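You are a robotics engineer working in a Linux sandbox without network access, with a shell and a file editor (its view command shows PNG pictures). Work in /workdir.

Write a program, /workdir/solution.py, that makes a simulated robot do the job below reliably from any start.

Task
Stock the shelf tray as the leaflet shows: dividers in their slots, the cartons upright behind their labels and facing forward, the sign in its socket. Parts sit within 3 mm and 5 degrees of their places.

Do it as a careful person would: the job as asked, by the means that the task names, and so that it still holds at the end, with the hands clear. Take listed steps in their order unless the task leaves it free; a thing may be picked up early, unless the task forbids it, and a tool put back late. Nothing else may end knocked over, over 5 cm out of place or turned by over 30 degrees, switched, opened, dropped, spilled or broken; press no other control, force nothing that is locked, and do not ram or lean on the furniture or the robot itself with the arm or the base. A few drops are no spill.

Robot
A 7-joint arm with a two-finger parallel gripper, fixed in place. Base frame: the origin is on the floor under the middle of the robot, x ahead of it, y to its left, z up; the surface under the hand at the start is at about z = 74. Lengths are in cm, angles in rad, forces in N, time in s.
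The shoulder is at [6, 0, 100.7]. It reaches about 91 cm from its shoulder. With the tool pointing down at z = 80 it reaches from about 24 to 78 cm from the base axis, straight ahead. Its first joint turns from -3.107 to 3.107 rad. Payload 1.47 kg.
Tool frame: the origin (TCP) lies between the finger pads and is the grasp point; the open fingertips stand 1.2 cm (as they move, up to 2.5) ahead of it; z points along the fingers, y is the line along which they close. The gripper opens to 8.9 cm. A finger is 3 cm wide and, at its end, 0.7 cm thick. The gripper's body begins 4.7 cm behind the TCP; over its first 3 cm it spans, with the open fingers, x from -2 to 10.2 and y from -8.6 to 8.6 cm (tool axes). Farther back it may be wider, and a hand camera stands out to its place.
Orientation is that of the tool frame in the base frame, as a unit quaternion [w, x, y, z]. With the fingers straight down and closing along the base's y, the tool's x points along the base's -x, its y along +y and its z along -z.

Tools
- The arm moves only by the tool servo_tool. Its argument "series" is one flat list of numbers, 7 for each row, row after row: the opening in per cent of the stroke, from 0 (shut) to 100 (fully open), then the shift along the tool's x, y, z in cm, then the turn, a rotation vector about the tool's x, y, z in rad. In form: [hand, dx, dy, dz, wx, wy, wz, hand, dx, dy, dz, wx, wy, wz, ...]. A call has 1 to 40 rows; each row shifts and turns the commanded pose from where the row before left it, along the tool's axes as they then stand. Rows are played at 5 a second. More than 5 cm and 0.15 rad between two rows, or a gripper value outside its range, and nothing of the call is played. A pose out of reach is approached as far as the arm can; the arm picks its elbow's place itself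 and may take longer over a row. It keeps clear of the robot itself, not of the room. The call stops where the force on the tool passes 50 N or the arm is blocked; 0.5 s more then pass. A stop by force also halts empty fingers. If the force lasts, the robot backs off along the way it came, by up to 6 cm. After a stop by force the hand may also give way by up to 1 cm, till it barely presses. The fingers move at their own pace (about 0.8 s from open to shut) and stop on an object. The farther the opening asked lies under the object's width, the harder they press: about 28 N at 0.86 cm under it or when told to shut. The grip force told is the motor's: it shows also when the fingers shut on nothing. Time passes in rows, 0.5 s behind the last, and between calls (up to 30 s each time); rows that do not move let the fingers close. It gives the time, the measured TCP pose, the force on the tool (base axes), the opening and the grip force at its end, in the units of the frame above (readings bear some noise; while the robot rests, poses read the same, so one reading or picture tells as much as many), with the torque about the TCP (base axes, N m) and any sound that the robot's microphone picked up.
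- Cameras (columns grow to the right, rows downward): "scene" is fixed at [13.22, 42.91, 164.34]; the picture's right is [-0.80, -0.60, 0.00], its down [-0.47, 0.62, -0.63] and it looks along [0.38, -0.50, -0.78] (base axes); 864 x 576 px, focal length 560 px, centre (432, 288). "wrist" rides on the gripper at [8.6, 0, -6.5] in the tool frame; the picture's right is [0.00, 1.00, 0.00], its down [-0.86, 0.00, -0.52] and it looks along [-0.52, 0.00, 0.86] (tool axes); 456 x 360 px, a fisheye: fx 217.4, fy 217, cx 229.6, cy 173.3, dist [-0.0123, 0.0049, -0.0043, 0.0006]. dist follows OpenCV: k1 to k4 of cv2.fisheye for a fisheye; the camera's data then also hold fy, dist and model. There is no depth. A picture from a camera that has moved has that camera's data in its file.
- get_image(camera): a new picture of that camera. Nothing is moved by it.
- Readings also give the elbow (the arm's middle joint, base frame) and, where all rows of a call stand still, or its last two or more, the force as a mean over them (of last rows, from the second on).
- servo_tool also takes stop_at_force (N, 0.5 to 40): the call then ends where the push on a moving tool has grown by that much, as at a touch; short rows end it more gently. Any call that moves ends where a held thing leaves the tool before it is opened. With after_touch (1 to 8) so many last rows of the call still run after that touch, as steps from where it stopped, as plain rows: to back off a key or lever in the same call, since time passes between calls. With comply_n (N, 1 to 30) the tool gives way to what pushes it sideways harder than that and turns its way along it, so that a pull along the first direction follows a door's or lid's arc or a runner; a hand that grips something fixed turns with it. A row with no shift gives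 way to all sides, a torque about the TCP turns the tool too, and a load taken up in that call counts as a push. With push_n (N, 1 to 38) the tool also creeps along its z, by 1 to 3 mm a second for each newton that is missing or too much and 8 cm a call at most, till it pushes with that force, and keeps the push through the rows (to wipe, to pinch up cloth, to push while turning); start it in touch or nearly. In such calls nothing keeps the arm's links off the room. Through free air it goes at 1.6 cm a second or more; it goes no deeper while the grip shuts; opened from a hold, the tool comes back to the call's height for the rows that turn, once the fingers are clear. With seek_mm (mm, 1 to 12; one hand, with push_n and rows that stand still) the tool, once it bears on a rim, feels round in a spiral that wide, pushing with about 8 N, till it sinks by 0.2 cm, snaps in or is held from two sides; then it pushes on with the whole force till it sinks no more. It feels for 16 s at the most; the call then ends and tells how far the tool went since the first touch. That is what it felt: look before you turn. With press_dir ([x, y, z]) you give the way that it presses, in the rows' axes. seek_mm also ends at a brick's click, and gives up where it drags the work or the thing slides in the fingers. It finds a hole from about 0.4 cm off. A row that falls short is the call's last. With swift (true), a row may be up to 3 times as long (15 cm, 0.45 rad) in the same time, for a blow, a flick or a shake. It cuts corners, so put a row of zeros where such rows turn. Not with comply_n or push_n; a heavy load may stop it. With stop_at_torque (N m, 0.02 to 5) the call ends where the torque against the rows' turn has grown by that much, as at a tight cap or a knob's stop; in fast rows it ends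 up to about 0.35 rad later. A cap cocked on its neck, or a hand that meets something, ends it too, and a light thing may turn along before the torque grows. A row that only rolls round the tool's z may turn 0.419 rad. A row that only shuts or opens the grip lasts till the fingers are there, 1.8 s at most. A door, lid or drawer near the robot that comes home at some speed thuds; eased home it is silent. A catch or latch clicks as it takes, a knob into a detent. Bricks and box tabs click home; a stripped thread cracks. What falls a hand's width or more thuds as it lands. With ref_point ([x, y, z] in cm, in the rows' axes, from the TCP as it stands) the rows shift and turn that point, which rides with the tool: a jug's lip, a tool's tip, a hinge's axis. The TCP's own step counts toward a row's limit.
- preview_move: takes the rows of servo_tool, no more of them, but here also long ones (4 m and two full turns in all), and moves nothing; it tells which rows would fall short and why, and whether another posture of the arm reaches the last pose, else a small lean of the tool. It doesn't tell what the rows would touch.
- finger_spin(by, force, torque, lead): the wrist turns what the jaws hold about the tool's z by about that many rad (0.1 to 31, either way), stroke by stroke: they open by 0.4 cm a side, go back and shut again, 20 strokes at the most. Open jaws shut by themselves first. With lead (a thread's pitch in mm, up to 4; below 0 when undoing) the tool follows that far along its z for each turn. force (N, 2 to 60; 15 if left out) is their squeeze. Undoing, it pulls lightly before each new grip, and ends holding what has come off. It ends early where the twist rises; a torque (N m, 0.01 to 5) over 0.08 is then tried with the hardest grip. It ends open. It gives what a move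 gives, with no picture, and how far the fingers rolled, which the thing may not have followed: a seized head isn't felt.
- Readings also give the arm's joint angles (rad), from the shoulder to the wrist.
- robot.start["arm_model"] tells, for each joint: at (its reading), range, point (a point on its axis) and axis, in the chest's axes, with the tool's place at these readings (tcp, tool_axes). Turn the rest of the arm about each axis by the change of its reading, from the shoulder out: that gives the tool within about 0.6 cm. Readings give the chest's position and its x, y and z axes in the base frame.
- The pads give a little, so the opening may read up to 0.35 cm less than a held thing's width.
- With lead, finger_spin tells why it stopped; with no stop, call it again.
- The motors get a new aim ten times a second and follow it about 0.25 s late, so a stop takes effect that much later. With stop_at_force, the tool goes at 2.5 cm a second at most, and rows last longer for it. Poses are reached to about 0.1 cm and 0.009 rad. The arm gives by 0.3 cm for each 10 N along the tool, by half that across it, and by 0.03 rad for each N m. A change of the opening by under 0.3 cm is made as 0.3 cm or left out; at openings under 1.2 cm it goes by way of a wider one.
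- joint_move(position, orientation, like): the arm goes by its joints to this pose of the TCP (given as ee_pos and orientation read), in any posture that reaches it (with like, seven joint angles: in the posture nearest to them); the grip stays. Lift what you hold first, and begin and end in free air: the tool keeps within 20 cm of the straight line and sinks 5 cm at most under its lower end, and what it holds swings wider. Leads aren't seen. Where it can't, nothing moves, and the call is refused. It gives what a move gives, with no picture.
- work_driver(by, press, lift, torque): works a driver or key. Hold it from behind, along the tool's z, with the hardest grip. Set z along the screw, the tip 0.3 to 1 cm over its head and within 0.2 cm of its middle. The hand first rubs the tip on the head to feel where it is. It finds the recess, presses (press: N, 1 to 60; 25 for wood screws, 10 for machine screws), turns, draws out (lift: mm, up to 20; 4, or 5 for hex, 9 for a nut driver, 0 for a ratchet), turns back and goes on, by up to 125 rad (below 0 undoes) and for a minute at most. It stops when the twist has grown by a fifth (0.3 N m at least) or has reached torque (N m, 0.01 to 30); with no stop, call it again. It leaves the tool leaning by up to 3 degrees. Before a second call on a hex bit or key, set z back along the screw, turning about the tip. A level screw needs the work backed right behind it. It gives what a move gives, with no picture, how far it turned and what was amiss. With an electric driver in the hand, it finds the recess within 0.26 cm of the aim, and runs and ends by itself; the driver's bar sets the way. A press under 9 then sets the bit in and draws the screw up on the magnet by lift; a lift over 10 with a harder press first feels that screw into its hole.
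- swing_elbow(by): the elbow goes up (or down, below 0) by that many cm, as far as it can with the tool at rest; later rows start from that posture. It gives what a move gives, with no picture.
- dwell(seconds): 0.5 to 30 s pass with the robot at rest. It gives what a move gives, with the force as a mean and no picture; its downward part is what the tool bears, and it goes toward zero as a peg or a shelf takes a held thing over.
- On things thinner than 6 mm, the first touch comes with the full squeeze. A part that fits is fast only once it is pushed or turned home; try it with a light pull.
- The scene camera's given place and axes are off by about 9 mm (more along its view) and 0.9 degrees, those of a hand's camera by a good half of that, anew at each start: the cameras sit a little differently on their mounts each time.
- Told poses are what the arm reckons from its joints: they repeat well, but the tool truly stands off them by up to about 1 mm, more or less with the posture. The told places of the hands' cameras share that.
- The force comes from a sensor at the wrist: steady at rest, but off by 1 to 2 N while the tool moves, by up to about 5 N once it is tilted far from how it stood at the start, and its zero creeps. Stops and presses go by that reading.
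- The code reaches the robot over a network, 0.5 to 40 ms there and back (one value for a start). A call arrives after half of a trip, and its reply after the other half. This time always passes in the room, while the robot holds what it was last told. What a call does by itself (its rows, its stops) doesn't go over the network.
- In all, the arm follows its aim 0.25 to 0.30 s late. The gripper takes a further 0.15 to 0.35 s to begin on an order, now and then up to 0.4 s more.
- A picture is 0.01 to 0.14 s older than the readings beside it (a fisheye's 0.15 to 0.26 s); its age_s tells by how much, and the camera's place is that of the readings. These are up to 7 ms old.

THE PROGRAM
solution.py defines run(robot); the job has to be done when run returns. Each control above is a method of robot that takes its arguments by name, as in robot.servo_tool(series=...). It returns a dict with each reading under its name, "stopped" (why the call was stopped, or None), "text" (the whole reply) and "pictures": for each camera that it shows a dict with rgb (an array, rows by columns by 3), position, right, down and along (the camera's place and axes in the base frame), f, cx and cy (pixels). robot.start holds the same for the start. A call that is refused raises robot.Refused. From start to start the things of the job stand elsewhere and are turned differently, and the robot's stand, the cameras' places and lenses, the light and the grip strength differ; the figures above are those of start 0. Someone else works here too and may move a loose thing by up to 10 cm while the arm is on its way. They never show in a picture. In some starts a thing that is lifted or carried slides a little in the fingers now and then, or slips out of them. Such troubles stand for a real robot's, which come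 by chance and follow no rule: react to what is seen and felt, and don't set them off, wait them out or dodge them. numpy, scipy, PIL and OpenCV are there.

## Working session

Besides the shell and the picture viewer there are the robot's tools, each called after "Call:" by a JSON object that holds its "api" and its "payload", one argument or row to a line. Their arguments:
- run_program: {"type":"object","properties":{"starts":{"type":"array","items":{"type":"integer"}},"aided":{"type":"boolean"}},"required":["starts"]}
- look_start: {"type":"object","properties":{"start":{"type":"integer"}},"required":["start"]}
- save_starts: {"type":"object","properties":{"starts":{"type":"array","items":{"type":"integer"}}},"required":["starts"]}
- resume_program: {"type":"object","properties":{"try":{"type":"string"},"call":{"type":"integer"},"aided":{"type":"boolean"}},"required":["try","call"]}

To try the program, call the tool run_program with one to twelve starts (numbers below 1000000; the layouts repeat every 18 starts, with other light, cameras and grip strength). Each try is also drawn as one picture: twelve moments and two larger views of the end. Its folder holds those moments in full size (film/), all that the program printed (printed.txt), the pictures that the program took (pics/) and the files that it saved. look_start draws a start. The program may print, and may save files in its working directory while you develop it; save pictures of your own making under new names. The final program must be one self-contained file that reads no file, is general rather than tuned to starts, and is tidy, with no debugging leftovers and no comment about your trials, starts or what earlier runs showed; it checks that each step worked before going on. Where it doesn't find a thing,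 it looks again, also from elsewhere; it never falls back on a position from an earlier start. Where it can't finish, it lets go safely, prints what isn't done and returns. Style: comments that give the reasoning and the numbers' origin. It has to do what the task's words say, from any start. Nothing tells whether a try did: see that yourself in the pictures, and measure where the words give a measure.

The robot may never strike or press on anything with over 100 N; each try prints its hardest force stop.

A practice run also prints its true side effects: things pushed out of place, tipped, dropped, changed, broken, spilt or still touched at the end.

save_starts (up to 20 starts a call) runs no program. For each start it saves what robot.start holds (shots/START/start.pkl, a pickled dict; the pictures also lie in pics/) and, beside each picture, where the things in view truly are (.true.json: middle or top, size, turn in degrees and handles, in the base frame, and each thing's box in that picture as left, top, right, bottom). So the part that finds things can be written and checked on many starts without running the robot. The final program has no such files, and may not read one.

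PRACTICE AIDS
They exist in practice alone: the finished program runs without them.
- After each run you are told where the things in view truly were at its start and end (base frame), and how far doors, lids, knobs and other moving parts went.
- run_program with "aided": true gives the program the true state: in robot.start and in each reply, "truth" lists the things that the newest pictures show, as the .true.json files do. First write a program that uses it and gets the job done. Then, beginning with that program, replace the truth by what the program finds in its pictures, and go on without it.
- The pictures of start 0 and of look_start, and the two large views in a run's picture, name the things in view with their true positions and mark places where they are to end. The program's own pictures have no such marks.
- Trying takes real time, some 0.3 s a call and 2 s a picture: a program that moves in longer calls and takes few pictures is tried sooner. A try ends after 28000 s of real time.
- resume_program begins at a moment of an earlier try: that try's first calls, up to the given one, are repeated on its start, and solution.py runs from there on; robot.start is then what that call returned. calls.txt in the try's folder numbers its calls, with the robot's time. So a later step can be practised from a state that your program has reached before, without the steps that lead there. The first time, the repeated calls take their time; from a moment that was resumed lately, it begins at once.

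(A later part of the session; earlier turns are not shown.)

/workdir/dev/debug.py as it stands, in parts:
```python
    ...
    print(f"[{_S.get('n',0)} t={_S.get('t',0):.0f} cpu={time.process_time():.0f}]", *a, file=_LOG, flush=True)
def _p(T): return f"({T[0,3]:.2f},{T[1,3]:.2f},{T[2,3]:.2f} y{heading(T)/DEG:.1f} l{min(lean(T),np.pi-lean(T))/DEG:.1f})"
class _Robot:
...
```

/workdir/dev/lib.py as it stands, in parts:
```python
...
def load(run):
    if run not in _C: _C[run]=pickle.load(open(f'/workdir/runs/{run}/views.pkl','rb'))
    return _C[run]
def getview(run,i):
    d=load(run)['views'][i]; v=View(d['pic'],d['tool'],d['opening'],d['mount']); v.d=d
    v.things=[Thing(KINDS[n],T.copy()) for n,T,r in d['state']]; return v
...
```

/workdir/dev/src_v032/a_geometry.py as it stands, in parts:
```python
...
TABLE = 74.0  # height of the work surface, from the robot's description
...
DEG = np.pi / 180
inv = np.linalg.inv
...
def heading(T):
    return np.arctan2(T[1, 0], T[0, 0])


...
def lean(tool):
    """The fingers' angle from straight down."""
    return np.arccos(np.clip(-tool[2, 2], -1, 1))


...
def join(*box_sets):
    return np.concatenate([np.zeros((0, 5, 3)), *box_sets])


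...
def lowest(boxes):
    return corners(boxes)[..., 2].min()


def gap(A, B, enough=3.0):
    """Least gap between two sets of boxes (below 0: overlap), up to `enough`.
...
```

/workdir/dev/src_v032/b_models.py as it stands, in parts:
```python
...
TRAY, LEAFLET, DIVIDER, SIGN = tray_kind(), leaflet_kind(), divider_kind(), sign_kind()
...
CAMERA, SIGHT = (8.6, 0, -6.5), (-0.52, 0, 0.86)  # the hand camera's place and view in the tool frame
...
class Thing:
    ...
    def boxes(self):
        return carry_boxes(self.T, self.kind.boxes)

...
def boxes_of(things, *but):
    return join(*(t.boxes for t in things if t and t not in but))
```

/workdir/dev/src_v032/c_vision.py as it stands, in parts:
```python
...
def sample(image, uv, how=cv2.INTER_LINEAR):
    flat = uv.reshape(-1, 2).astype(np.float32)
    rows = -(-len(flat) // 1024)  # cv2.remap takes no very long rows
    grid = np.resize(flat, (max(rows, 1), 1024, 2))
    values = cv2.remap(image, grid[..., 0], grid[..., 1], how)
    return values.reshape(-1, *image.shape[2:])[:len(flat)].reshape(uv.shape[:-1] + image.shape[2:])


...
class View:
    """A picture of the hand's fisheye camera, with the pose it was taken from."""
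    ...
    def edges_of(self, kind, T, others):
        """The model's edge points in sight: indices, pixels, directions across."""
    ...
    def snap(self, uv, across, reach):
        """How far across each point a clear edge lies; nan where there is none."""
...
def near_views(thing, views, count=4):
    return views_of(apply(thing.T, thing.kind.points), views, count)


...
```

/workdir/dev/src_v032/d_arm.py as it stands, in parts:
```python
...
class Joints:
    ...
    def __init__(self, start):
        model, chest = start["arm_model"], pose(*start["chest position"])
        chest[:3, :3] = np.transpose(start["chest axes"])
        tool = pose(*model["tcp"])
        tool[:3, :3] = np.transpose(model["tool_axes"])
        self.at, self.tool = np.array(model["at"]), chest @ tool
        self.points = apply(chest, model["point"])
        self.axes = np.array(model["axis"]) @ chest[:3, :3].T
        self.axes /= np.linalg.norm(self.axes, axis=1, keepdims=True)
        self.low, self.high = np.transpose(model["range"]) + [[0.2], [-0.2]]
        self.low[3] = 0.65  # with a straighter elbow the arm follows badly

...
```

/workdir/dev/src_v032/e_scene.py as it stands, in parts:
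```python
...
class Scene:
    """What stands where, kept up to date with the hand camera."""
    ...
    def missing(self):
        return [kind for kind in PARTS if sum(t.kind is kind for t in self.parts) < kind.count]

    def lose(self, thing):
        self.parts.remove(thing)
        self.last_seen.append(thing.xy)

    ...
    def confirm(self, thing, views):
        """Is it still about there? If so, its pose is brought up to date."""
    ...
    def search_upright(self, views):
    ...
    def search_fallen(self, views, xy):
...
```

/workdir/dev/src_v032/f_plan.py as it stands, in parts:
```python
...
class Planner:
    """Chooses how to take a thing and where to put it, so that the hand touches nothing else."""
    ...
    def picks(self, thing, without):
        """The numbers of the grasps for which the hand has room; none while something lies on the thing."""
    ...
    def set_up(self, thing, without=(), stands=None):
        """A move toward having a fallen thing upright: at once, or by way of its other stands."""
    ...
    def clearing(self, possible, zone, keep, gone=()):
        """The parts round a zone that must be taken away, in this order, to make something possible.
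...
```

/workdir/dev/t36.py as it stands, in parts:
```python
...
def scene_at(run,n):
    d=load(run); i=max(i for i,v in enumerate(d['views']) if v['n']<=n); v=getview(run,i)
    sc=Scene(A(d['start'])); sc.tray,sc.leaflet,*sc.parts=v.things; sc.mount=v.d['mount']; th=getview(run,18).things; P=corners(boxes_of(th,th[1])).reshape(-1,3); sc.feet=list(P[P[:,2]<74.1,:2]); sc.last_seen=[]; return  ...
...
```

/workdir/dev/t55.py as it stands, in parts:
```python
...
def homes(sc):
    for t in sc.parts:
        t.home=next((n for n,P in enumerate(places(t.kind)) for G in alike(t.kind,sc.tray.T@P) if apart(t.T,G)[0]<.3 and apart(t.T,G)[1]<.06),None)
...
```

View /workdir/pics/a.png

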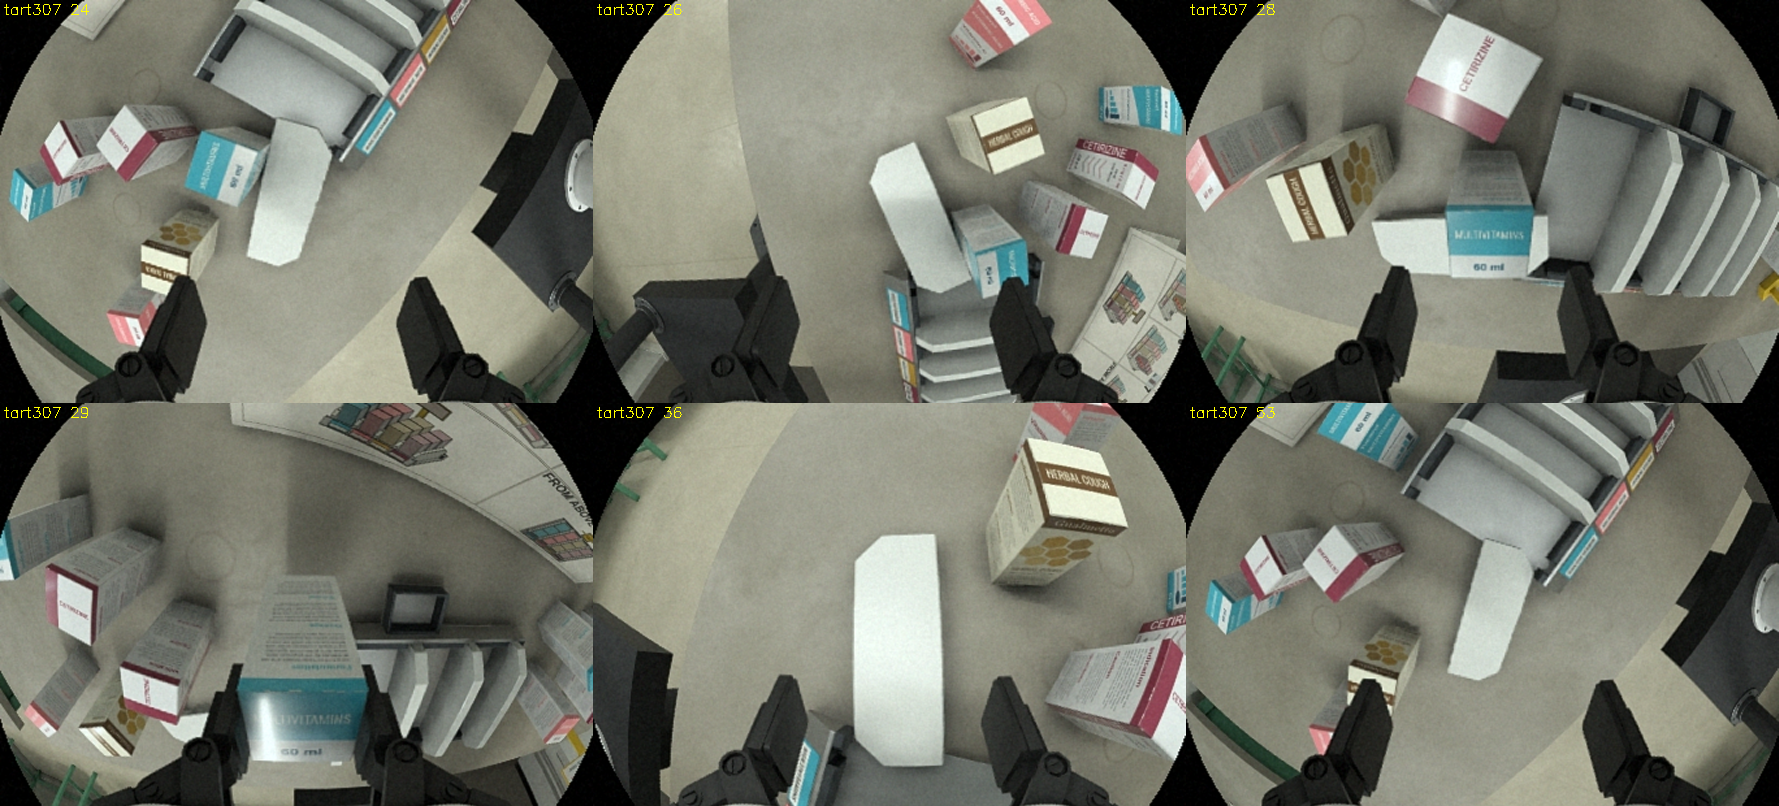

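```bash
cd /workdir && cat dev/t36.py dev/t55.py dev/t63.py dev/t65.py; cat src/a_geometry.py; grep -n get_image runs/032_start307/calls.txt | wc -l; ls runs/032_start307/pics/*wrist.png | wc -l; ls runs/032_start307/pics | sed -n 1,16p | tr '\n' ' '; ls runs/032_start307/pics | tail -4
```

```text
from lib import *
class A(Arm):
    def __init__(s,start): s.joints=Joints(start)
def scene_at(run,n):
    d=load(run); i=max(i for i,v in enumerate(d['views']) if v['n']<=n); v=getview(run,i)
    sc=Scene(A(d['start'])); sc.tray,sc.leaflet,*sc.parts=v.things; sc.mount=v.d['mount']; th=getview(run,18).things; P=corners(boxes_of(th,th[1])).reshape(-1,3); sc.feet=list(P[P[:,2]<74.1,:2]); sc.last_seen=[]; return sc,i
if __name__=='__main__':
  import re
  for run in ('011_start13','011_start14'):
    n=[int(l[1:].split()[0]) for l in open(f'runs/{run}/log.txt') if 'no way' in l][0]
    sc,i=scene_at(run,n); pl=Planner(sc); print(run,n)
    for t in sc.parts:
        if 'aller' in t.kind.name or 'cough' in t.kind.name: print(t.kind.name,(inv(sc.tray.T)@t.T)[:3,3],round(heading(t.T)/DEG,1))
    t=[t for t in sc.parts if 'aller' in t.kind.name and t.T[2,3]<74.3][0]; G=sc.tray.T@places(t.kind)[2]
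    obs=join(sc.boxes(t),GROUND)
    for g in grasps(t.kind):
        if lean(g.T)<.1 and abs(np.sin(hand_yaw(g.T)))<.1: print(g.T[:3,3],round(hand_yaw(g.T)/DEG),round(pl.room(t.T@g.T,g.width+1,obs),2),round(pl.room(G@g.T,g.width+.5,obs),2),pl.reaches(t.T@g.T,obs),pl.reaches(G@g.T,obs))
from t36 import *
def homes(sc):
    for t in sc.parts:
        t.home=next((n for n,P in enumerate(places(t.kind)) for G in alike(t.kind,sc.tray.T@P) if apart(t.T,G)[0]<.3 and apart(t.T,G)[1]<.06),None)
if __name__=='__main__':
  for run,n in (('019_start122',350),('019_start126',680),('019_start126',1200),('019_start121',246),('017_start110',684),('017_start112',405)):
    sc,i=scene_at(run,n); pl=Planner(sc); homes(sc)
    for t in sc.parts:
        if not t.upright:
            t0=time.time(); order=pl.clearing(functools.partial(pl.set_up,t),t.boxes,[t]); print(run,n,t.kind.name,t.xy,f'{time.time()-t0:.1f}s',order and [(b.kind.name[:5],b.xy) for b in order])
            if order:
                m=pl.aside(order[0],t.boxes); print('   ',m.cost,m.opening,m.grasp.T[:3,3],round(lean(m.grasp.T)/DEG),m.goal[:3,3])
            if order is not None:
                m=pl.set_up(t,order); print('   ',m.cost,m.opening,m.grasp.T[:3,3],round(lean(t.T@m.grasp.T)/DEG),m.goal[:3,3])
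from t55 import *
def views_at(run,n0,n1):
    d=load(run); return [getview(run,i) for i,v in enumerate(d['views']) if n0<v['n']<=n1]
if __name__=='__main__':
  for run,n0,n1,xy in (('024_start130',891,953,(59.8,-2.1)),('024_start137',737,873,(42,-32)),('024_start143',950,1013,(65.3,-7.1))):
    sc,i=scene_at(run,n1); V=views_at(run,n0,n1)
    def admit(found,views):
        for sh,t in sorted(found,key=lambda f:-f[0])[:4]: print('  ',round(sh,2),t.T[:3,3],t.xy,round(lean(t.T)/DEG),{o.kind.name[:5]:round(gap(t.boxes,o.boxes),2) for o in [sc.tray,sc.leaflet,*sc.parts] if gap(t.boxes,o.boxes)<.5},round(lowest(t.boxes),2))
    sc.admit=admit; t0=time.time(); print(run,len(V)); sc.search_fallen(V,np.array(xy)); print(time.time()-t0)
  d=load('024_start137'); idx=[i for i,v in enumerate(d['views']) if 737<v['n']<=873]
  best=[i for i in idx if getview('024_start137',i).sees(np.array([[30,-22,75.]]))[0]]; print(idx,best)
  best=sorted(best,key=lambda i:np.linalg.norm(getview('024_start137',i).eye[:2]-(30,-22)))[:8]
  show([('024_start137',i) for i in best],4,1)
from t63 import *
for run,n0,n1,xy in (('024_start130',891,953,(59.8,-2.1)),('024_start137',737,873,(42,-32)),('024_start143',950,1013,(65.3,-7.1)),('024_start133',880,941,(57.8,-32.4)),('024_start133',1024,1102,(57.8,-20)),('024_start133',1186,1250,(55.3,-21.6)),('024_start144',223,357,(68,32))):
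    sc,i=scene_at(run,n1); V=views_at(run,n0,n1); homes(sc)
    def admit(found,views):
        for sh,t in sorted(found,key=lambda f:-f[0])[:2]: print('  ',t.kind.name,round(sh,2),t.T[:3,3],t.xy,round(lean(t.T)/DEG),{o.kind.name[:5]:float(round(gap(t.boxes,o.boxes),2)) for o in [sc.tray,sc.leaflet,*sc.parts] if gap(t.boxes,o.boxes)<.5},round(lowest(t.boxes),2))
        return Scene.admit(sc,found,views)
    sc.admit=admit; t0=time.time(); print(run,len(V)); ok=sc.search_fallen(V,np.array(xy)); print(ok,round(time.time()-t0))
    if ok:
        t=sc.parts[-1]; pl=Planner(sc); order=pl.clearing(functools.partial(pl.set_up,t),t.boxes,[t]); print('   order',order and [(b.kind.name[:5],b.xy) for b in order])
        if order is not None:
            m=pl.set_up(t,order); print('   ',m.cost,m.opening,m.grasp.T[:3,3],round(lean(t.T@m.grasp.T)/DEG),m.goal[:3,3])
"""Stock the shelf tray: dividers, then the four rows of cartons, then the sign.

All seeing is done with the hand camera. Every thing is modelled as a few boxes
with known edges and paint. Paint templates find the things, edge fits give
their poses, and the same boxes are used to keep the hand clear of them.
Lengths are in cm, angles in rad, forces in N; poses are 4x4 matrices.
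"""
import contextlib
import functools
import itertools
from collections import namedtuple

import cv2
import numpy as np
from scipy.ndimage import gaussian_filter1d, maximum_filter
from scipy.optimize import least_squares
from scipy.spatial.transform import Rotation

TABLE = 74.0  # height of the work surface, from the robot's description
HIGH = TABLE + 29  # clears the tallest thing, the leaflet at 26.5
DEG = np.pi / 180
inv = np.linalg.inv


# ---------------------------------------------------------------- geometry

def pose(x=0.0, y=0.0, z=0.0, yaw=0.0, pitch=0.0, roll=0.0):
    T = np.eye(4)
    T[:3, :3] = Rotation.from_euler("ZYX", [yaw, pitch, roll]).as_matrix()
    T[:3, 3] = x, y, z
    return T


def screw(step):
    """The pose for a shift (first three numbers) and a rotation vector."""
    T = np.eye(4)
    T[:3, :3] = cv2.Rodrigues(np.array(step[3:], float))[0]
    T[:3, 3] = step[:3]
    return T


def unscrew(T):
    return np.r_[T[:3, 3], Rotation.from_matrix(T[:3, :3]).as_rotvec()]


def apply(T, points):
    return np.asarray(points, float) @ T[:3, :3].T + T[:3, 3]


def raised(T, height):
    return pose(z=height) @ T


def backed(tool, distance):
    return tool @ pose(z=-distance)


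def heading(T):
    return np.arctan2(T[1, 0], T[0, 0])


def wrap(angle):
    return (angle + np.pi) % (2 * np.pi) - np.pi


def apart(A, B):
    """Distance and angle between two poses."""
    step = unscrew(inv(A) @ B)
    return np.linalg.norm(step[:3]), np.linalg.norm(step[3:])


def hand_pose(x, y, z, yaw, tilt=0.0):
    """Fingers down, camera toward `yaw`; a tilt swings the fingers to the camera's side."""
    return pose(x, y, z, yaw, roll=np.pi) @ pose(pitch=tilt)


def hand_yaw(tool):
    return np.arctan2(tool[0, 1], -tool[1, 1])


def lean(tool):
    """The fingers' angle from straight down."""
    return np.arccos(np.clip(-tool[2, 2], -1, 1))


def glide(A, B, step, sweep=0.0, ease=True):
    """Poses from A to B, `step` cm and 0.13 rad apart at most.

    `sweep` is the part of the turn that is made about the vertical, so that the
    wrist can be sent the long way round. Easing keeps corners from being cut.
    """
    rest = unscrew(inv(A) @ pose(yaw=-sweep) @ B)[3:]
    way = B[:3, 3] - A[:3, 3]
    rows = max(np.linalg.norm(way) / step, (abs(sweep) + np.linalg.norm(rest)) / 0.13)
    shares = np.linspace(0, 1, int(rows * (np.pi / 2 if ease else 1)) + 2)[1:]
    poses = []
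    for s in (1 - np.cos(np.pi * shares)) / 2 if ease else shares:
        T = pose(yaw=s * sweep) @ A @ screw([0, 0, 0, *(s * rest)])
        T[:3, 3] = A[:3, 3] + s * way
        poses.append(T)
    return poses


def box(x0, x1, y0, y1, z0, z1):
    """A set of one box. Its five rows: middle, three axes, half sizes."""
    lo, hi = np.array([x0, y0, z0], float), np.array([x1, y1, z1], float)
    return np.vstack([(lo + hi) / 2, np.eye(3), abs(hi - lo) / 2])[None]


def join(*box_sets):
    return np.concatenate([np.zeros((0, 5, 3)), *box_sets])


def carry_boxes(T, boxes):
    out = boxes.copy()
    out[:, :4] = boxes[:, :4] @ T[:3, :3].T
    out[:, 0] += T[:3, 3]
    return out


def line_frame(a, b):
    """The frame midway between two points whose x runs from the one to the other."""
    way = b - a
    return pose(*(a + b) / 2, np.arctan2(way[1], way[0]), -np.arctan2(way[2], np.hypot(*way[:2])))


def rod(a, b, radius):
    """A box round the line from a to b."""
    half = np.linalg.norm(b - a) / 2 + radius
    return carry_boxes(line_frame(a, b), box(-half, half, -radius, radius, -radius, radius))


def swept(boxes, poses):
    return join(*(carry_boxes(T, boxes) for T in poses))


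def corners(boxes):
    signs = np.array(list(itertools.product((-1, 1), repeat=3)))
    return boxes[:, None, 0] + (signs * boxes[:, None, 4]) @ boxes[:, 1:4]


def lowest(boxes):
    return corners(boxes)[..., 2].min()


def gap(A, B, enough=3.0):
    """Least gap between two sets of boxes (below 0: overlap), up to `enough`.

    By separating axes, which never overrates a gap.
    """
    reach_a, reach_b = (np.einsum("nij,ni->nj", abs(S[:, 1:4]), S[:, 4]) for S in (A, B))
    loose = abs(A[:, None, 0] - B[None, :, 0]) - reach_a[:, None] - reach_b[None]
    i, j = np.nonzero(loose.max(2) < enough)
    if len(i) == 0:
        return enough
    a, b = A[i], B[j]
    cross = np.cross(a[:, 1:4, None], b[:, None, 1:4]).reshape(-1, 9, 3)
    cross /= np.maximum(np.linalg.norm(cross, axis=2, keepdims=True), 1e-6)
    axes = np.concatenate([a[:, 1:4], b[:, 1:4], cross], 1)
    gaps = abs(axes @ (a[:, 0] - b[:, 0])[..., None])
    for s in (a, b):
        gaps -= abs(axes @ s[:, 1:4].transpose(0, 2, 1)) @ s[:, 4, :, None]
    gaps[np.linalg.norm(axes, axis=2) < 0.5] = -np.inf
    return min(enough, gaps.max(1).min())


def inside(points, boxes, grow):
    """Which points lie in one of the boxes, grown by so much?"""
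    local = (points[None] - boxes[:, None, 0]) @ boxes[:, 1:4].transpose(0, 2, 1)
    return (abs(local) < boxes[:, None, 4] + grow).all(2).any(0)


def screened(points, eye, boxes, grow):
    """Which points do the boxes, grown by so much, hide from the eye?"""
    if len(boxes) == 0 or len(points) == 0:
        return np.zeros(len(points), bool)
    axes, half = boxes[:, 1:4].transpose(0, 2, 1), boxes[:, None, 4] + grow
    start = (points[None] - boxes[:, None, 0]) @ axes
    way = (eye - points)[None] @ axes + 1e-9
    t0, t1 = (-half - start) / way, (half - start) / way
    enter, leave = np.minimum(t0, t1).max(2), np.maximum(t0, t1).min(2)
    return (np.maximum(enter, 0) < np.minimum(leave, 1)).any(0)


434
435
000_scene.json 000_scene.png 000_wrist.json 000_wrist.png 005_wrist.json 005_wrist.png 009_wrist.json 009_wrist.png 012_wrist.json 012_wrist.png 016_wrist.json 016_wrist.png 019_wrist.json 019_wrist.png 023_wrist.json 023_wrist.png 995_wrist.json
995_wrist.png
998_wrist.json
998_wrist.png
```

```bash
cd /workdir && cat > dev/t70.py <<'E'
from t63 import *
import os
ref=load('034_start307')['views'][38]; rv=getview('034_start307',38)
C=inv(ref['tool'])[:3,:3]@rv.told[:3,:3]; OFF=np.array(ref['pic']['position'])-rv.told[:3,3]
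def raw(n0,n1,run='032_start307',opening=8.9):
    V=[]
    for f in sorted(glob.glob(f'/workdir/runs/{run}/pics/*_wrist.json'),key=lambda f:int(os.path.basename(f).split('_')[0])):
        n=int(os.path.basename(f).split('_')[0])-1
        if n0<n<=n1:
            p=json.load(open(f)); p['rgb']=cv2.imread(f[:-4]+'png')[...,::-1].copy()
            R=Rotation.from_matrix(np.array([p[k] for k in ('right','down','along')]).T).as_matrix()
            T=np.eye(4); T[:3,:3]=R@C.T; T[:3,3]=np.array(p['position'])-OFF-T[:3,:3]@CAMERA
            v=View(p,T,opening,ref['mount']); v.n=n; V.append(v)
    return V
def _p(T): return f"({T[0,3]:.2f},{T[1,3]:.2f},{T[2,3]:.2f} y{heading(T)/DEG:.1f} l{min(lean(T),np.pi-lean(T))/DEG:.1f})"
def verbose(sc):
    def admit(found,views):
        r=Scene.admit(sc,found,views)
        print('   admit',r,*[f'{t.kind.name[:3]} {sh:.2f}{_p(t.T)}{"*"*(t in sc.parts)}' for sh,t in sorted(found,key=lambda f:-f[0])[:3]]); return r
    sc.admit=admit
def replay(sc,n0,n1):
    """one survey from recorded pictures; groups = tours"""
    V=raw(n0,n1); views=V[:15]; print('survey',n0,n1,len(V))
    for t in list(sc.parts):
        if not (t.kind is DIVIDER and t.home is not None) and not sc.confirm(t,views): print('  lost',t.kind.name,_p(t.T)); sc.lose(t)
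    while sc.missing() and sc.search_upright(views): pass
    k=15
    for xy in sc.last_seen[::-1]+[np.array([x,y]) for x in (42,68) for y in (0,-32,32)]:
        if sc.missing():
            views=V[:k+4]; k+=4; sc.search_upright(views)
        while sc.missing() and sc.search_fallen(views,xy): pass
    if not sc.missing(): sc.last_seen=[]
    homes(sc)
if __name__=='__main__':
    sc,i=scene_at('034_start307',150); homes(sc); verbose(sc); sc.last_seen=[np.array([44.6,31.1])]
    sc.parts=[t for t in sc.parts if t.kind is not DIVIDER or t.home is not None]
    for n0,n1 in ((283,410),(410,529),(529,642)):
        replay(sc,n0,n1)
E
cd dev && time python t70.py | cut -c1-200
```

```text
survey 283 410 34
  lost multivitamin carton (64.38,20.68,74.00 y0.1 l0.0)
   admit True mul 0.84(34.75,-14.41,74.00 y-0.1 l0.0)* mul 0.38(45.25,18.75,74.60 y2.3 l0.0) div 0.33(50.85,23.00,74.60 y2.0 l0.0)
   admit False div 0.33(50.85,23.00,74.60 y2.0 l0.0) div 0.32(18.83,-62.97,74.00 y39.1 l0.0) div 0.27(46.69,31.30,74.00 y-72.8 l0.0)
   admit False div 0.31(50.82,22.74,74.60 y0.2 l0.0) div 0.29(94.48,-24.15,74.00 y-25.8 l0.0) div 0.27(46.69,31.30,74.00 y-72.8 l0.0)
   admit False div 0.92(47.48,31.96,74.60 y-72.7 l90.0) div 0.92(47.48,31.96,74.60 y-72.7 l90.0) div 0.92(47.48,31.96,74.60 y-72.7 l90.0)
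   admit False div 0.35(50.86,22.77,74.60 y-0.2 l0.0) div 0.29(94.48,-24.15,74.00 y-25.8 l0.0) div 0.26(91.82,-23.24,74.00 y-20.7 l0.0)
   admit True div 0.93(47.45,32.00,75.03 y107.3 l89.1)* div 0.92(47.45,32.00,75.03 y107.2 l89.0) div 0.92(47.45,32.00,75.04 y107.3 l89.0)
survey 410 529 35
survey 529 642 34
real	0m52.778s
user	0m52.815s
sys	0m1.284s
```

```bash
cd /workdir/dev && cat > t71.py <<'E'
from t70 import *
sc,i=scene_at('034_start307',150); homes(sc); verbose(sc); sc.last_seen=[np.array([44.6,31.1])]
sc.parts=[t for t in sc.parts if t.kind is not DIVIDER or t.home is not None]
replay(sc,283,410)
pl=Planner(sc); t=sc.parts[-1]
print(t.kind.name,t.upright,t.home,len(pl.picks(t,[])),gap(t.boxes,sc.tray.boxes),lowest(t.boxes))
order=pl.clearing(functools.partial(pl.set_up,t),t.boxes,[t]); print(order)
if order is not None:
    m=pl.set_up(t,order); print('   ',m.cost,m.opening,m.grasp.T[:3,3],round(lean(t.T@m.grasp.T)/DEG),m.goal[:3,3])
pickle.dump([(t.kind.name,t.T) for t in sc.parts],open('st307.pkl','wb'))
base=[t for t in sc.parts if t.kind is not DIVIDER or t.home is not None]
for n0,n1 in ((410,529),(529,642),(642,762),(762,881),(881,1000)):
    sc.parts=list(base); sc.last_seen=[np.array([44.6,31.1])]; replay(sc,n0,n1)
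    t=sc.parts[-1]
    if t.kind is DIVIDER:
        order=pl.clearing(functools.partial(pl.set_up,t),t.boxes,[t]); print('  plan',order,len(pl.picks(t,[])),gap(t.boxes,sc.tray.boxes),lowest(t.boxes))
E
time python t71.py | cut -c1-150 | grep -v "admit False div 0.[0-4]"
```

```text
survey 283 410 34
  lost multivitamin carton (64.38,20.68,74.00 y0.1 l0.0)
   admit True mul 0.84(34.75,-14.41,74.00 y-0.1 l0.0)* mul 0.38(45.25,18.75,74.60 y2.3 l0.0) div 0.33(50.85,23.00,74.60 y2.0 l0.0)
   admit False div 0.92(47.48,31.96,74.60 y-72.7 l90.0) div 0.92(47.48,31.96,74.60 y-72.7 l90.0) div 0.92(47.48,31.96,74.60 y-72.7 l90.0)
   admit True div 0.93(47.45,32.00,75.03 y107.3 l89.1)* div 0.92(47.45,32.00,75.03 y107.2 l89.0) div 0.92(47.45,32.00,75.04 y107.3 l89.0)
divider False None 30 -0.011829836948374917 74.0
[]
    3.1084652275436877 8.2 [-0.51 -2.16  3.  ] 45 [41.31 33.13 82.2 ]
survey 410 529 35
   admit True div 0.85(47.48,31.98,74.60 y-72.8 l90.0) div 0.85(47.48,31.98,74.60 y-72.8 l90.0) div 0.85(47.48,31.98,74.60 y-72.8 l90.0)
  plan [] 32 -0.054780088653099135 74.0
survey 529 642 34
   admit False div 0.93(47.47,31.97,74.60 y-72.8 l90.0) div 0.93(47.47,31.97,74.60 y-72.8 l90.0) div 0.93(47.47,31.97,74.60 y-72.8 l90.0)
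   admit False div 0.72(51.36,4.62,77.48 y-179.3 l85.0) div 0.72(50.92,10.94,77.09 y0.3 l89.8) div 0.66(50.95,10.85,76.91 y-0.9 l87.0)
   admit False div 0.92(47.47,31.98,74.60 y107.2 l90.0) div 0.92(47.47,31.98,74.60 y107.2 l90.0) div 0.92(47.47,31.98,74.60 y107.2 l90.0)
   admit False div 0.51(51.50,8.49,75.68 y1.1 l84.4) div 0.49(51.02,3.07,78.01 y0.4 l58.0) div 0.48(51.26,14.42,75.42 y-179.2 l88.2)
   admit False div 0.54(76.39,-18.99,77.51 y155.9 l63.6) div 0.38(75.79,-19.52,78.15 y153.4 l79.3) div 0.35(72.23,-16.96,91.62 y6.4 l12.6)
   admit False div 0.92(47.47,31.98,74.60 y-72.8 l90.0) div 0.92(47.46,31.98,74.60 y-72.8 l90.0) div 0.47(83.69,24.58,76.13 y169.7 l82.4)
survey 642 762 35
   admit False div 0.91(47.45,31.95,74.60 y107.1 l90.0) div 0.91(47.44,31.95,74.60 y107.2 l90.0) div 0.91(47.44,31.95,74.60 y-72.8 l90.0)
   admit False div 0.59(51.50,14.77,75.67 y0.0 l89.2) div 0.58(52.58,0.73,73.96 y-0.4 l89.1) div 0.51(50.92,14.77,76.69 y178.9 l87.6)
   admit False div 0.87(47.46,31.97,74.60 y107.1 l90.0) div 0.87(47.46,31.97,74.60 y-72.8 l90.0) div 0.87(47.46,31.97,74.60 y-72.8 l90.0)
   admit False div 0.59(50.92,3.04,78.33 y0.2 l56.9) div 0.58(50.98,3.10,77.80 y0.2 l57.3) div 0.55(52.57,0.79,74.06 y179.8 l89.8)
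   admit False div 0.54(75.91,-19.64,77.96 y152.7 l78.0) div 0.53(75.98,-19.68,77.98 y152.7 l82.8) div 0.41(50.66,-20.35,77.99 y-8.7 l87.6)
   admit False div 0.67(80.48,16.83,77.25 y-105.0 l72.9) div 0.66(80.51,17.01,77.30 y-105.5 l72.8) div 0.56(51.20,14.82,75.76 y179.4 l90.0)
survey 762 881 36
   admit True div 0.87(47.46,31.99,74.96 y-72.7 l89.6)* div 0.87(47.46,31.99,74.96 y-72.7 l89.6) div 0.87(47.46,31.99,74.96 y-72.7 l89.6)
  plan [] 33 0.021169092331451145 74.0
survey 881 1000 37
   admit False div 0.88(47.44,31.97,74.60 y-72.8 l90.0) div 0.88(47.44,31.97,74.60 y-72.8 l90.0) div 0.88(47.44,31.97,74.60 y-72.8 l90.0)
   admit False div 0.61(48.48,14.89,74.48 y-3.2 l86.7) div 0.59(48.47,14.90,74.35 y-3.5 l85.8) div 0.54(51.38,-3.51,78.42 y-0.2 l57.9)
   admit False div 0.87(47.45,31.98,74.60 y-72.8 l90.0) div 0.87(47.45,31.98,74.60 y-72.8 l90.0) div 0.87(47.45,31.98,74.60 y-72.8 l90.0)
   admit False div 0.56(50.92,8.91,74.00 y-1.5 l82.9) div 0.54(51.70,14.44,75.44 y179.9 l83.9) div 0.51(51.39,14.55,76.60 y179.5 l86.9)
   admit False div 0.58(76.38,-17.72,75.56 y-18.3 l69.9) div 0.58(76.28,-17.85,75.64 y-18.6 l68.8) div 0.58(76.48,-17.60,75.15 y160.6 l68.5)
   admit False div 0.86(47.44,31.98,74.60 y-72.8 l90.0) div 0.86(47.44,31.98,74.60 y-72.8 l90.0) div 0.86(47.44,31.98,74.60 y-72.8 l90.0)
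real	8m22.107s
user	8m9.946s
sys	0m9.216s
```

```bash
cd /workdir/dev && nproc && cat > t72.py <<'E'
# gather candidates (real and false) with their views, for scoring offline
from t70 import *
import multiprocessing as mp
def explained(view, things, r=3):
    mask = np.zeros_like(view.usable)
    for thing in things:
        for u, v in view.edges_of(thing.kind, thing.T, boxes_of(things, thing))[1].round().astype(int):
            cv2.circle(mask, (int(u), int(v)), r, 1, -1)
    return mask
def own(thing,views,things,r,n=6):
    hits=seen=0; views=near_views(thing,views,n); others=boxes_of(things)
    for v in views:
        _,uv,ac=v.edges_of(thing.kind,thing.T,others)
        if len(uv)==0: continue
        key=(r,len(things))
        if not hasattr(v,'ex'): v.ex={}
        if key not in v.ex: v.ex[key]=explained(v,things,r)
        new=sample(v.ex[key],uv)<0.5
        hits+=(abs(v.snap(uv[new],ac[new],1.5))<0.8).sum(); seen+=new.sum()
    return hits/max(seen,20*len(views),1)
def job(a):
    n0,n1=a; out=[]
    sc,i=scene_at('034_start307',150); homes(sc); sc.parts=[t for t in sc.parts if (t.kind is not DIVIDER or t.home is not None)]
    sc.last_seen=[np.array([44.6,31.1])]
    def admit(found,views):
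        things=[sc.tray,sc.leaflet,*sc.parts]
        for sh,t in sorted(found,key=lambda f:-f[0])[:4]:
            if sh>.5:
                clear,afloat=gap(t.boxes,sc.boxes()),lowest(t.boxes)-TABLE
                out.append(f"{'REAL ' if np.linalg.norm(t.xy-(44.7,31))<1 else 'ghost'} {t.kind.name[:3]} {sh:.2f} own {own(t,views,things,2):.2f} {own(t,views,things,3):.2f} rests {clear > -0.35 and -2 < min(clear, afloat) < 0.35} {_p(t.T)}")
        return Scene.admit(sc,[f for f in found if f[1].kind is not DIVIDER],views)
    sc.admit=admit; replay(sc,n0,n1); return out
if __name__=='__main__':
    with mp.Pool(4) as P:
        for o in P.map(job,((410,529),(529,642),(642,762),(881,1000))): print('\n'.join(o))
E
time OMP_NUM_THREADS=1 python t72.py > t72.txt; grep -c REAL t72.txt; grep REAL t72.txt | sort -k5 | head -5; grep ghost t72.txt | sort -k5 -r | head -24
```

```text
2
0multiprocessing.pool.RemoteTraceback: 
"""
Traceback (most recent call last):
  File "/workdir/dev/t72.py", line 32, in job
    sc.admit=admit; replay(sc,n0,n1); return out
                    ~~~~~~^^^^^^^^^^
  File "/workdir/dev/t70.py", line 26, in replay
    while sc.missing() and sc.search_upright(views): pass
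                           ~~~~~~~~~~~~~~~~~^^^^^^^
  File "<string>", line 1242, in search_upright
  File "/workdir/dev/t72.py", line 30, in admit
    out.append(f"{'REAL ' if np.linalg.norm(t.xy-(44.7,31))<1 else 'ghost'} {t.kind.name[:3]} {sh:.2f} own {own(t,views,things,2):.2f} {own(t,views,things,3):.2f} rests {clear > -0.35 and -2 < min(clear, afloat) < 0.35} {_p(t.T)}")
                                                                                                                                                                                                                             ^^
NameError: name '_p' is not defined. Did you mean: 'np'?
"""

The above exception was the direct cause of the following exception:

Traceback (most recent call last):
  File "/workdir/dev/t72.py", line 35, in <module>
    for o in P.map(job,((410,529),(529,642),(642,762),(881,1000))): print('\n'.join(o))
             ~~~~~^^^^^^^^^^^^^^^^^^^^^^^^^^^^^^^^^^^^^^^^^^^^^^^^
NameError: name '_p' is not defined

real	0m20.015s
user	0m36.770s
sys	0m2.032s
```

```bash
cd /workdir/dev && sed -i 's/\b_p(/pp(/g' t70.py t72.py && sed -i 's/mp.Pool(4)/mp.Pool(2)/' t72.py && time OMP_NUM_THREADS=1 python t72.py > t72.txt; grep -c REAL t72.txt; grep REAL t72.txt | sort -k5 | head -5; grep ghost t72.txt | sort -k5 -r | head -24
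```

```text
50
REAL  div 0.88 own 0.67 0.67 rests False (47.44,31.97,74.60 y-72.8 l90.0)
REAL  div 0.88 own 0.67 0.67 rests False (47.44,31.97,74.60 y-72.8 l90.0)
REAL  div 0.88 own 0.67 0.67 rests False (47.44,31.97,74.60 y-72.8 l90.0)
REAL  div 0.88 own 0.67 0.67 rests False (47.44,31.97,74.60 y-72.8 l90.0)
REAL  div 0.90 own 0.70 0.70 rests False (47.44,31.95,74.60 y-72.8 l90.0)
ghost mul 0.90 own 0.90 0.90 rests True (34.77,-14.40,74.00 y-0.7 l0.0)
ghost mul 0.88 own 0.90 0.90 rests True (34.71,-14.40,74.00 y-0.2 l0.0)
ghost mul 0.89 own 0.88 0.88 rests True (34.73,-14.41,74.00 y0.2 l0.0)
ghost mul 0.82 own 0.86 0.86 rests True (34.75,-14.38,74.00 y-0.2 l0.0)
ghost div 0.68 own 0.77 0.62 rests False (81.33,17.81,75.81 y-105.2 l82.1)
ghost div 0.61 own 0.73 0.79 rests False (51.34,10.58,76.68 y0.1 l83.0)
ghost div 0.74 own 0.71 0.73 rests False (51.39,14.84,75.78 y0.3 l83.4)
ghost div 0.54 own 0.67 0.67 rests False (76.39,-18.99,77.51 y155.9 l63.6)
ghost div 0.67 own 0.66 0.64 rests False (80.48,16.83,77.25 y-105.0 l72.9)
ghost div 0.58 own 0.65 0.68 rests False (50.98,3.10,77.80 y0.2 l57.3)
ghost div 0.59 own 0.63 0.69 rests False (50.92,3.04,78.33 y0.2 l56.9)
ghost div 0.58 own 0.63 0.65 rests False (50.20,14.66,75.04 y177.9 l88.9)
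ghost div 0.66 own 0.63 0.60 rests False (80.51,17.01,77.30 y-105.5 l72.8)
ghost div 0.65 own 0.61 0.58 rests False (81.30,17.08,76.29 y74.3 l88.8)
ghost div 0.58 own 0.60 0.60 rests False (76.38,-17.72,75.56 y-18.3 l69.9)
ghost div 0.58 own 0.59 0.59 rests False (76.28,-17.85,75.64 y-18.6 l68.8)
ghost div 0.60 own 0.59 0.59 rests False (51.58,14.73,74.65 y-0.9 l85.3)
ghost div 0.59 own 0.58 0.60 rests False (51.40,14.72,75.68 y1.4 l87.8)
ghost div 0.63 own 0.58 0.59 rests False (51.64,14.78,74.33 y-1.2 l86.4)
ghost div 0.58 own 0.58 0.58 rests False (76.48,-17.60,75.15 y160.6 l68.5)
ghost div 0.60 own 0.57 0.59 rests False (51.80,9.02,74.45 y-1.2 l74.9)
ghost div 0.57 own 0.57 0.59 rests False (50.03,14.63,75.58 y179.5 l87.9)
ghost div 0.64 own 0.56 0.58 rests False (51.82,9.06,74.34 y-1.1 l71.9)
ghost div 0.65 own 0.55 0.55 rests False (51.59,14.80,74.25 y-0.8 l85.9)
real	5m9.318s
user	9m46.454s
sys	0m10.273s
```

```bash
cd /workdir/dev && grep ghost t72.txt | grep -v mul | grep "rests True"; grep -c "ghost div" t72.txt; cd ..; grep -h "admit True" runs/0[12]*/log.txt | grep -oE "[a-z]{3} [01]\.[0-9]{2}\([^)]*\)\*" | awk '{s=substr($2,1,4); if (s<0.75) print}' | sort -k2 | head -50
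```

```text
44
mul 0.55(56.65,-0.81,74.60 y4.4 l0.0)*
sig 0.56(84.36,9.76,81.07 y-9.9 l87.0)*
div 0.59(84.31,14.16,75.58 y-178.2 l87.3)*
mul 0.60(56.20,-0.65,74.60 y-179.9 l0.0)*
sig 0.61(71.66,-12.20,76.01 y96.9 l83.7)*
div 0.61(86.49,10.51,82.55 y-171.5 l55.2)*
cou 0.65(51.53,29.04,74.00 y84.4 l0.0)*
sig 0.65(54.08,-15.87,75.84 y-33.9 l84.0)*
sig 0.67(54.88,-23.00,75.95 y18.3 l82.7)*
div 0.67(94.03,12.37,82.71 y6.8 l46.4)*
sig 0.68(47.39,-19.31,76.36 y131.8 l82.6)*
div 0.69(83.65,14.42,76.15 y-175.0 l87.6)*
cou 0.70(49.03,-40.10,74.00 y96.7 l0.0)*
sig 0.70(55.32,-21.54,76.01 y-167.8 l84.1)*
cou 0.71(43.56,40.70,74.00 y100.7 l0.0)*
mul 0.71(55.96,14.70,74.60 y-0.4 l0.0)*
sig 0.72(45.36,-18.90,76.23 y-107.1 l83.0)*
sig 0.73(58.72,-22.71,75.70 y-89.2 l70.2)*
sig 0.73(59.45,-7.85,78.02 y154.7 l65.5)*
asc 0.74(51.21,-34.25,76.22 y-21.0 l86.7)*
sig 0.74(81.90,-21.72,81.50 y0.7 l85.0)*
```

```bash
cd /workdir/dev && awk 'NR>=1000' ../runs/032_start307/calls.txt | awk '{printf "%s%s", (NR%20==1? " "$1":"int($2)":" : ""), substr($4,1,1)} END{print ""}' | fold -w 220
```

```text
 1000:2659:sdgsdgsdgsdgsdgsdgsd 1020:2679:gsdgsdgsdgsdgsdgsdgs 1040:2730:sdgssssssssdgsdgsdgs 1060:2760:dgsdgssdgsdgsdgsdgsd 1080:2780:gsdgsdgsdgsdgsdgssdg 1100:2833:ssssdgssssssssssdgss 1120:2880:sdgsssssdgssssssssdg 11
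40:2926:ssdgsssssssdgsdgsdgs 1160:2962:dgsdgsdgsdgsdgsdgsdg 1180:2987:sdgsdgsdgsdgsdgssdgs 1200:3035:ssssdgsssdgssssdgsss 1220:3068:sdgsssssdgssssssssdg 1240:3086:sssssdgssdgssdgsdgsd 1260:3112:gsdgssdgssssdgssssss 1280:
3155:ssssdgssdgssssdgssss 1300:3199:sssdgssdgssssdgsssss 1320:3244:ssssdgssdgsssssdgsss 1340:3286:ssssssssdgssdgsdgsdg 1360:3317:sdgsdgssssdgssssssdg 1380:3373:sdgsdgsdgsdgsdgsdgsd 1400:3393:gsdgsdgsdgsdgsdgsdgs 1420:342
6:dgsssdgsssssdgssssss 1440:3494:sssssdgssdgsdgsdgsdg 1460:3530:ssdgssssssdgsssssssd 1480:3571:gssdgssssdgssssssdgs 1500:3621:sdgssssdgssssssdgssd 1520:3661:gssssdgssssssdgssdgs 1540:3706:sssdgsssssssdgssdgss 1560:3746:s
sdgsssssssdgssdgsdg 1580:3788:sdgsdgsdgsssdgssssdg 1600:3827:ssssssssdgssdgsdgsdg 1620:3863:sdgsdgsdgsdgsdgsdgsd 1640:3883:gsdgsdgsdgsdgsdgs
```

```bash
cd /workdir/dev && cat > t73.py <<'E'
from t72 import *
for n0,n1 in ((999,1037),(1056,1097),(1152,1197),(1377,1422),(1610,1656)):
    sc,i=scene_at('034_start307',150); homes(sc); sc.parts=[t for t in sc.parts if t.kind is DIVIDER and t.home is not None]
    V=raw(n0,n1); print(n0,n1,len(V))
    def admit(found,views):
        things=[sc.tray,sc.leaflet,*sc.parts]
        r=Scene.admit(sc,found,views)
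        for sh,t in sorted([f for f in found if f[1].kind is DIVIDER],key=lambda f:-f[0])[:1]: print(f'   {sh:.2f} own {own(t,views,things,2,4):.2f} {pp(t.T)}',t in sc.parts,len(sc.parts))
        return r
    sc.admit=admit
    while sc.missing() and sc.search_upright(V): pass
    print('  missing',[k.name for k in sc.missing()])
E
time python t73.py
```

```text
999 1037 11
   0.43 own 0.23 (49.46,21.91,74.60 y-0.7 l0.0) False 16
   0.43 own 0.23 (49.46,21.91,74.60 y-0.7 l0.0) False 16
  missing ['divider', 'multivitamin carton']
1056 1097 14
   0.39 own 0.30 (50.77,23.04,74.60 y-0.3 l0.0) False 17
   0.39 own 0.30 (50.77,23.04,74.60 y-0.3 l0.0) False 17
  missing ['divider']
1152 1197 7
   0.42 own 0.39 (51.83,23.28,74.60 y-3.8 l0.0) False 10
   0.42 own 0.39 (51.83,23.28,74.60 y-3.8 l0.0) False 10
  missing ['divider', 'multivitamin carton', 'ascorbic acid carton', 'cough syrup carton', 'sign']
1377 1422 7
   0.41 own 0.40 (50.89,22.97,74.60 y1.6 l0.0) False 11
   0.40 own 0.41 (50.83,22.86,74.60 y1.4 l0.0) False 13
   0.50 own 0.33 (51.47,22.09,74.60 y0.1 l0.0) False 13
  missing ['divider', 'cough syrup carton', 'allergy syrup carton', 'sign']
1610 1656 9
   0.45 own 0.44 (51.12,21.91,74.60 y5.9 l0.0) False 14
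   0.43 own 0.28 (51.03,22.79,74.60 y1.6 l0.0) False 16
   0.43 own 0.28 (51.03,22.79,74.60 y1.6 l0.0) False 16
  missing ['divider', 'sign']
real	2m20.146s
user	2m20.174s
sys	0m0.969s
```

```bash
cd /workdir/dev && python - <<'E'
s=open('t70.py').read()
s=s.replace("""    for f in sorted(glob.glob(f'/workdir/runs/{run}/pics/*_wrist.json'),key=lambda f:int(os.path.basename(f).split('_')[0])):
        n=int(os.path.basename(f).split('_')[0])-1
""","""    N=[int(l.split()[0]) for l in open(f'/workdir/runs/{run}/calls.txt') if 'get_image' in l]
    for n,f in zip([0]+N,sorted(glob.glob(f'/workdir/runs/{run}/pics/*_wrist.json'),key=lambda f:int(os.path.basename(f).split('_')[0]))):
""")
open('t70.py','w').write(s)
E
sed -i 's/((999,1037),(1056,1097),(1152,1197),(1377,1422),(1610,1656))/((998,1040),(1053,1098),(1152,1197),(1377,1422),(1610,1656))/' t73.py; time python t73.py
```

```text
998 1040 14
   0.40 own 0.31 (50.79,23.02,74.60 y0.0 l0.0) False 17
   0.40 own 0.31 (50.79,23.02,74.60 y0.0 l0.0) False 17
  missing ['divider']
1053 1098 14
   0.37 own 0.30 (51.02,22.89,74.60 y0.8 l0.0) False 17
   0.37 own 0.30 (51.02,22.89,74.60 y0.8 l0.0) False 17
  missing ['divider']
1152 1197 14
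   0.39 own 0.38 (50.76,22.92,74.60 y2.2 l0.0) False 17
   0.43 own 0.40 (50.74,22.90,74.60 y2.1 l0.0) False 17
  missing ['divider']
1377 1422 15
   0.34 own 0.33 (50.83,22.96,74.60 y1.2 l0.0) False 16
   0.58 own 0.54 (50.78,22.92,74.60 y1.9 l0.0) True 17
  missing ['cough syrup carton']
1610 1656 15
   0.39 own 0.39 (50.79,22.94,74.60 y1.9 l0.0) False 17
   0.57 own 0.54 (50.75,22.92,74.60 y1.8 l0.0) True 18
  missing []
real	2m6.942s
user	2m9.235s
sys	0m2.188s
```

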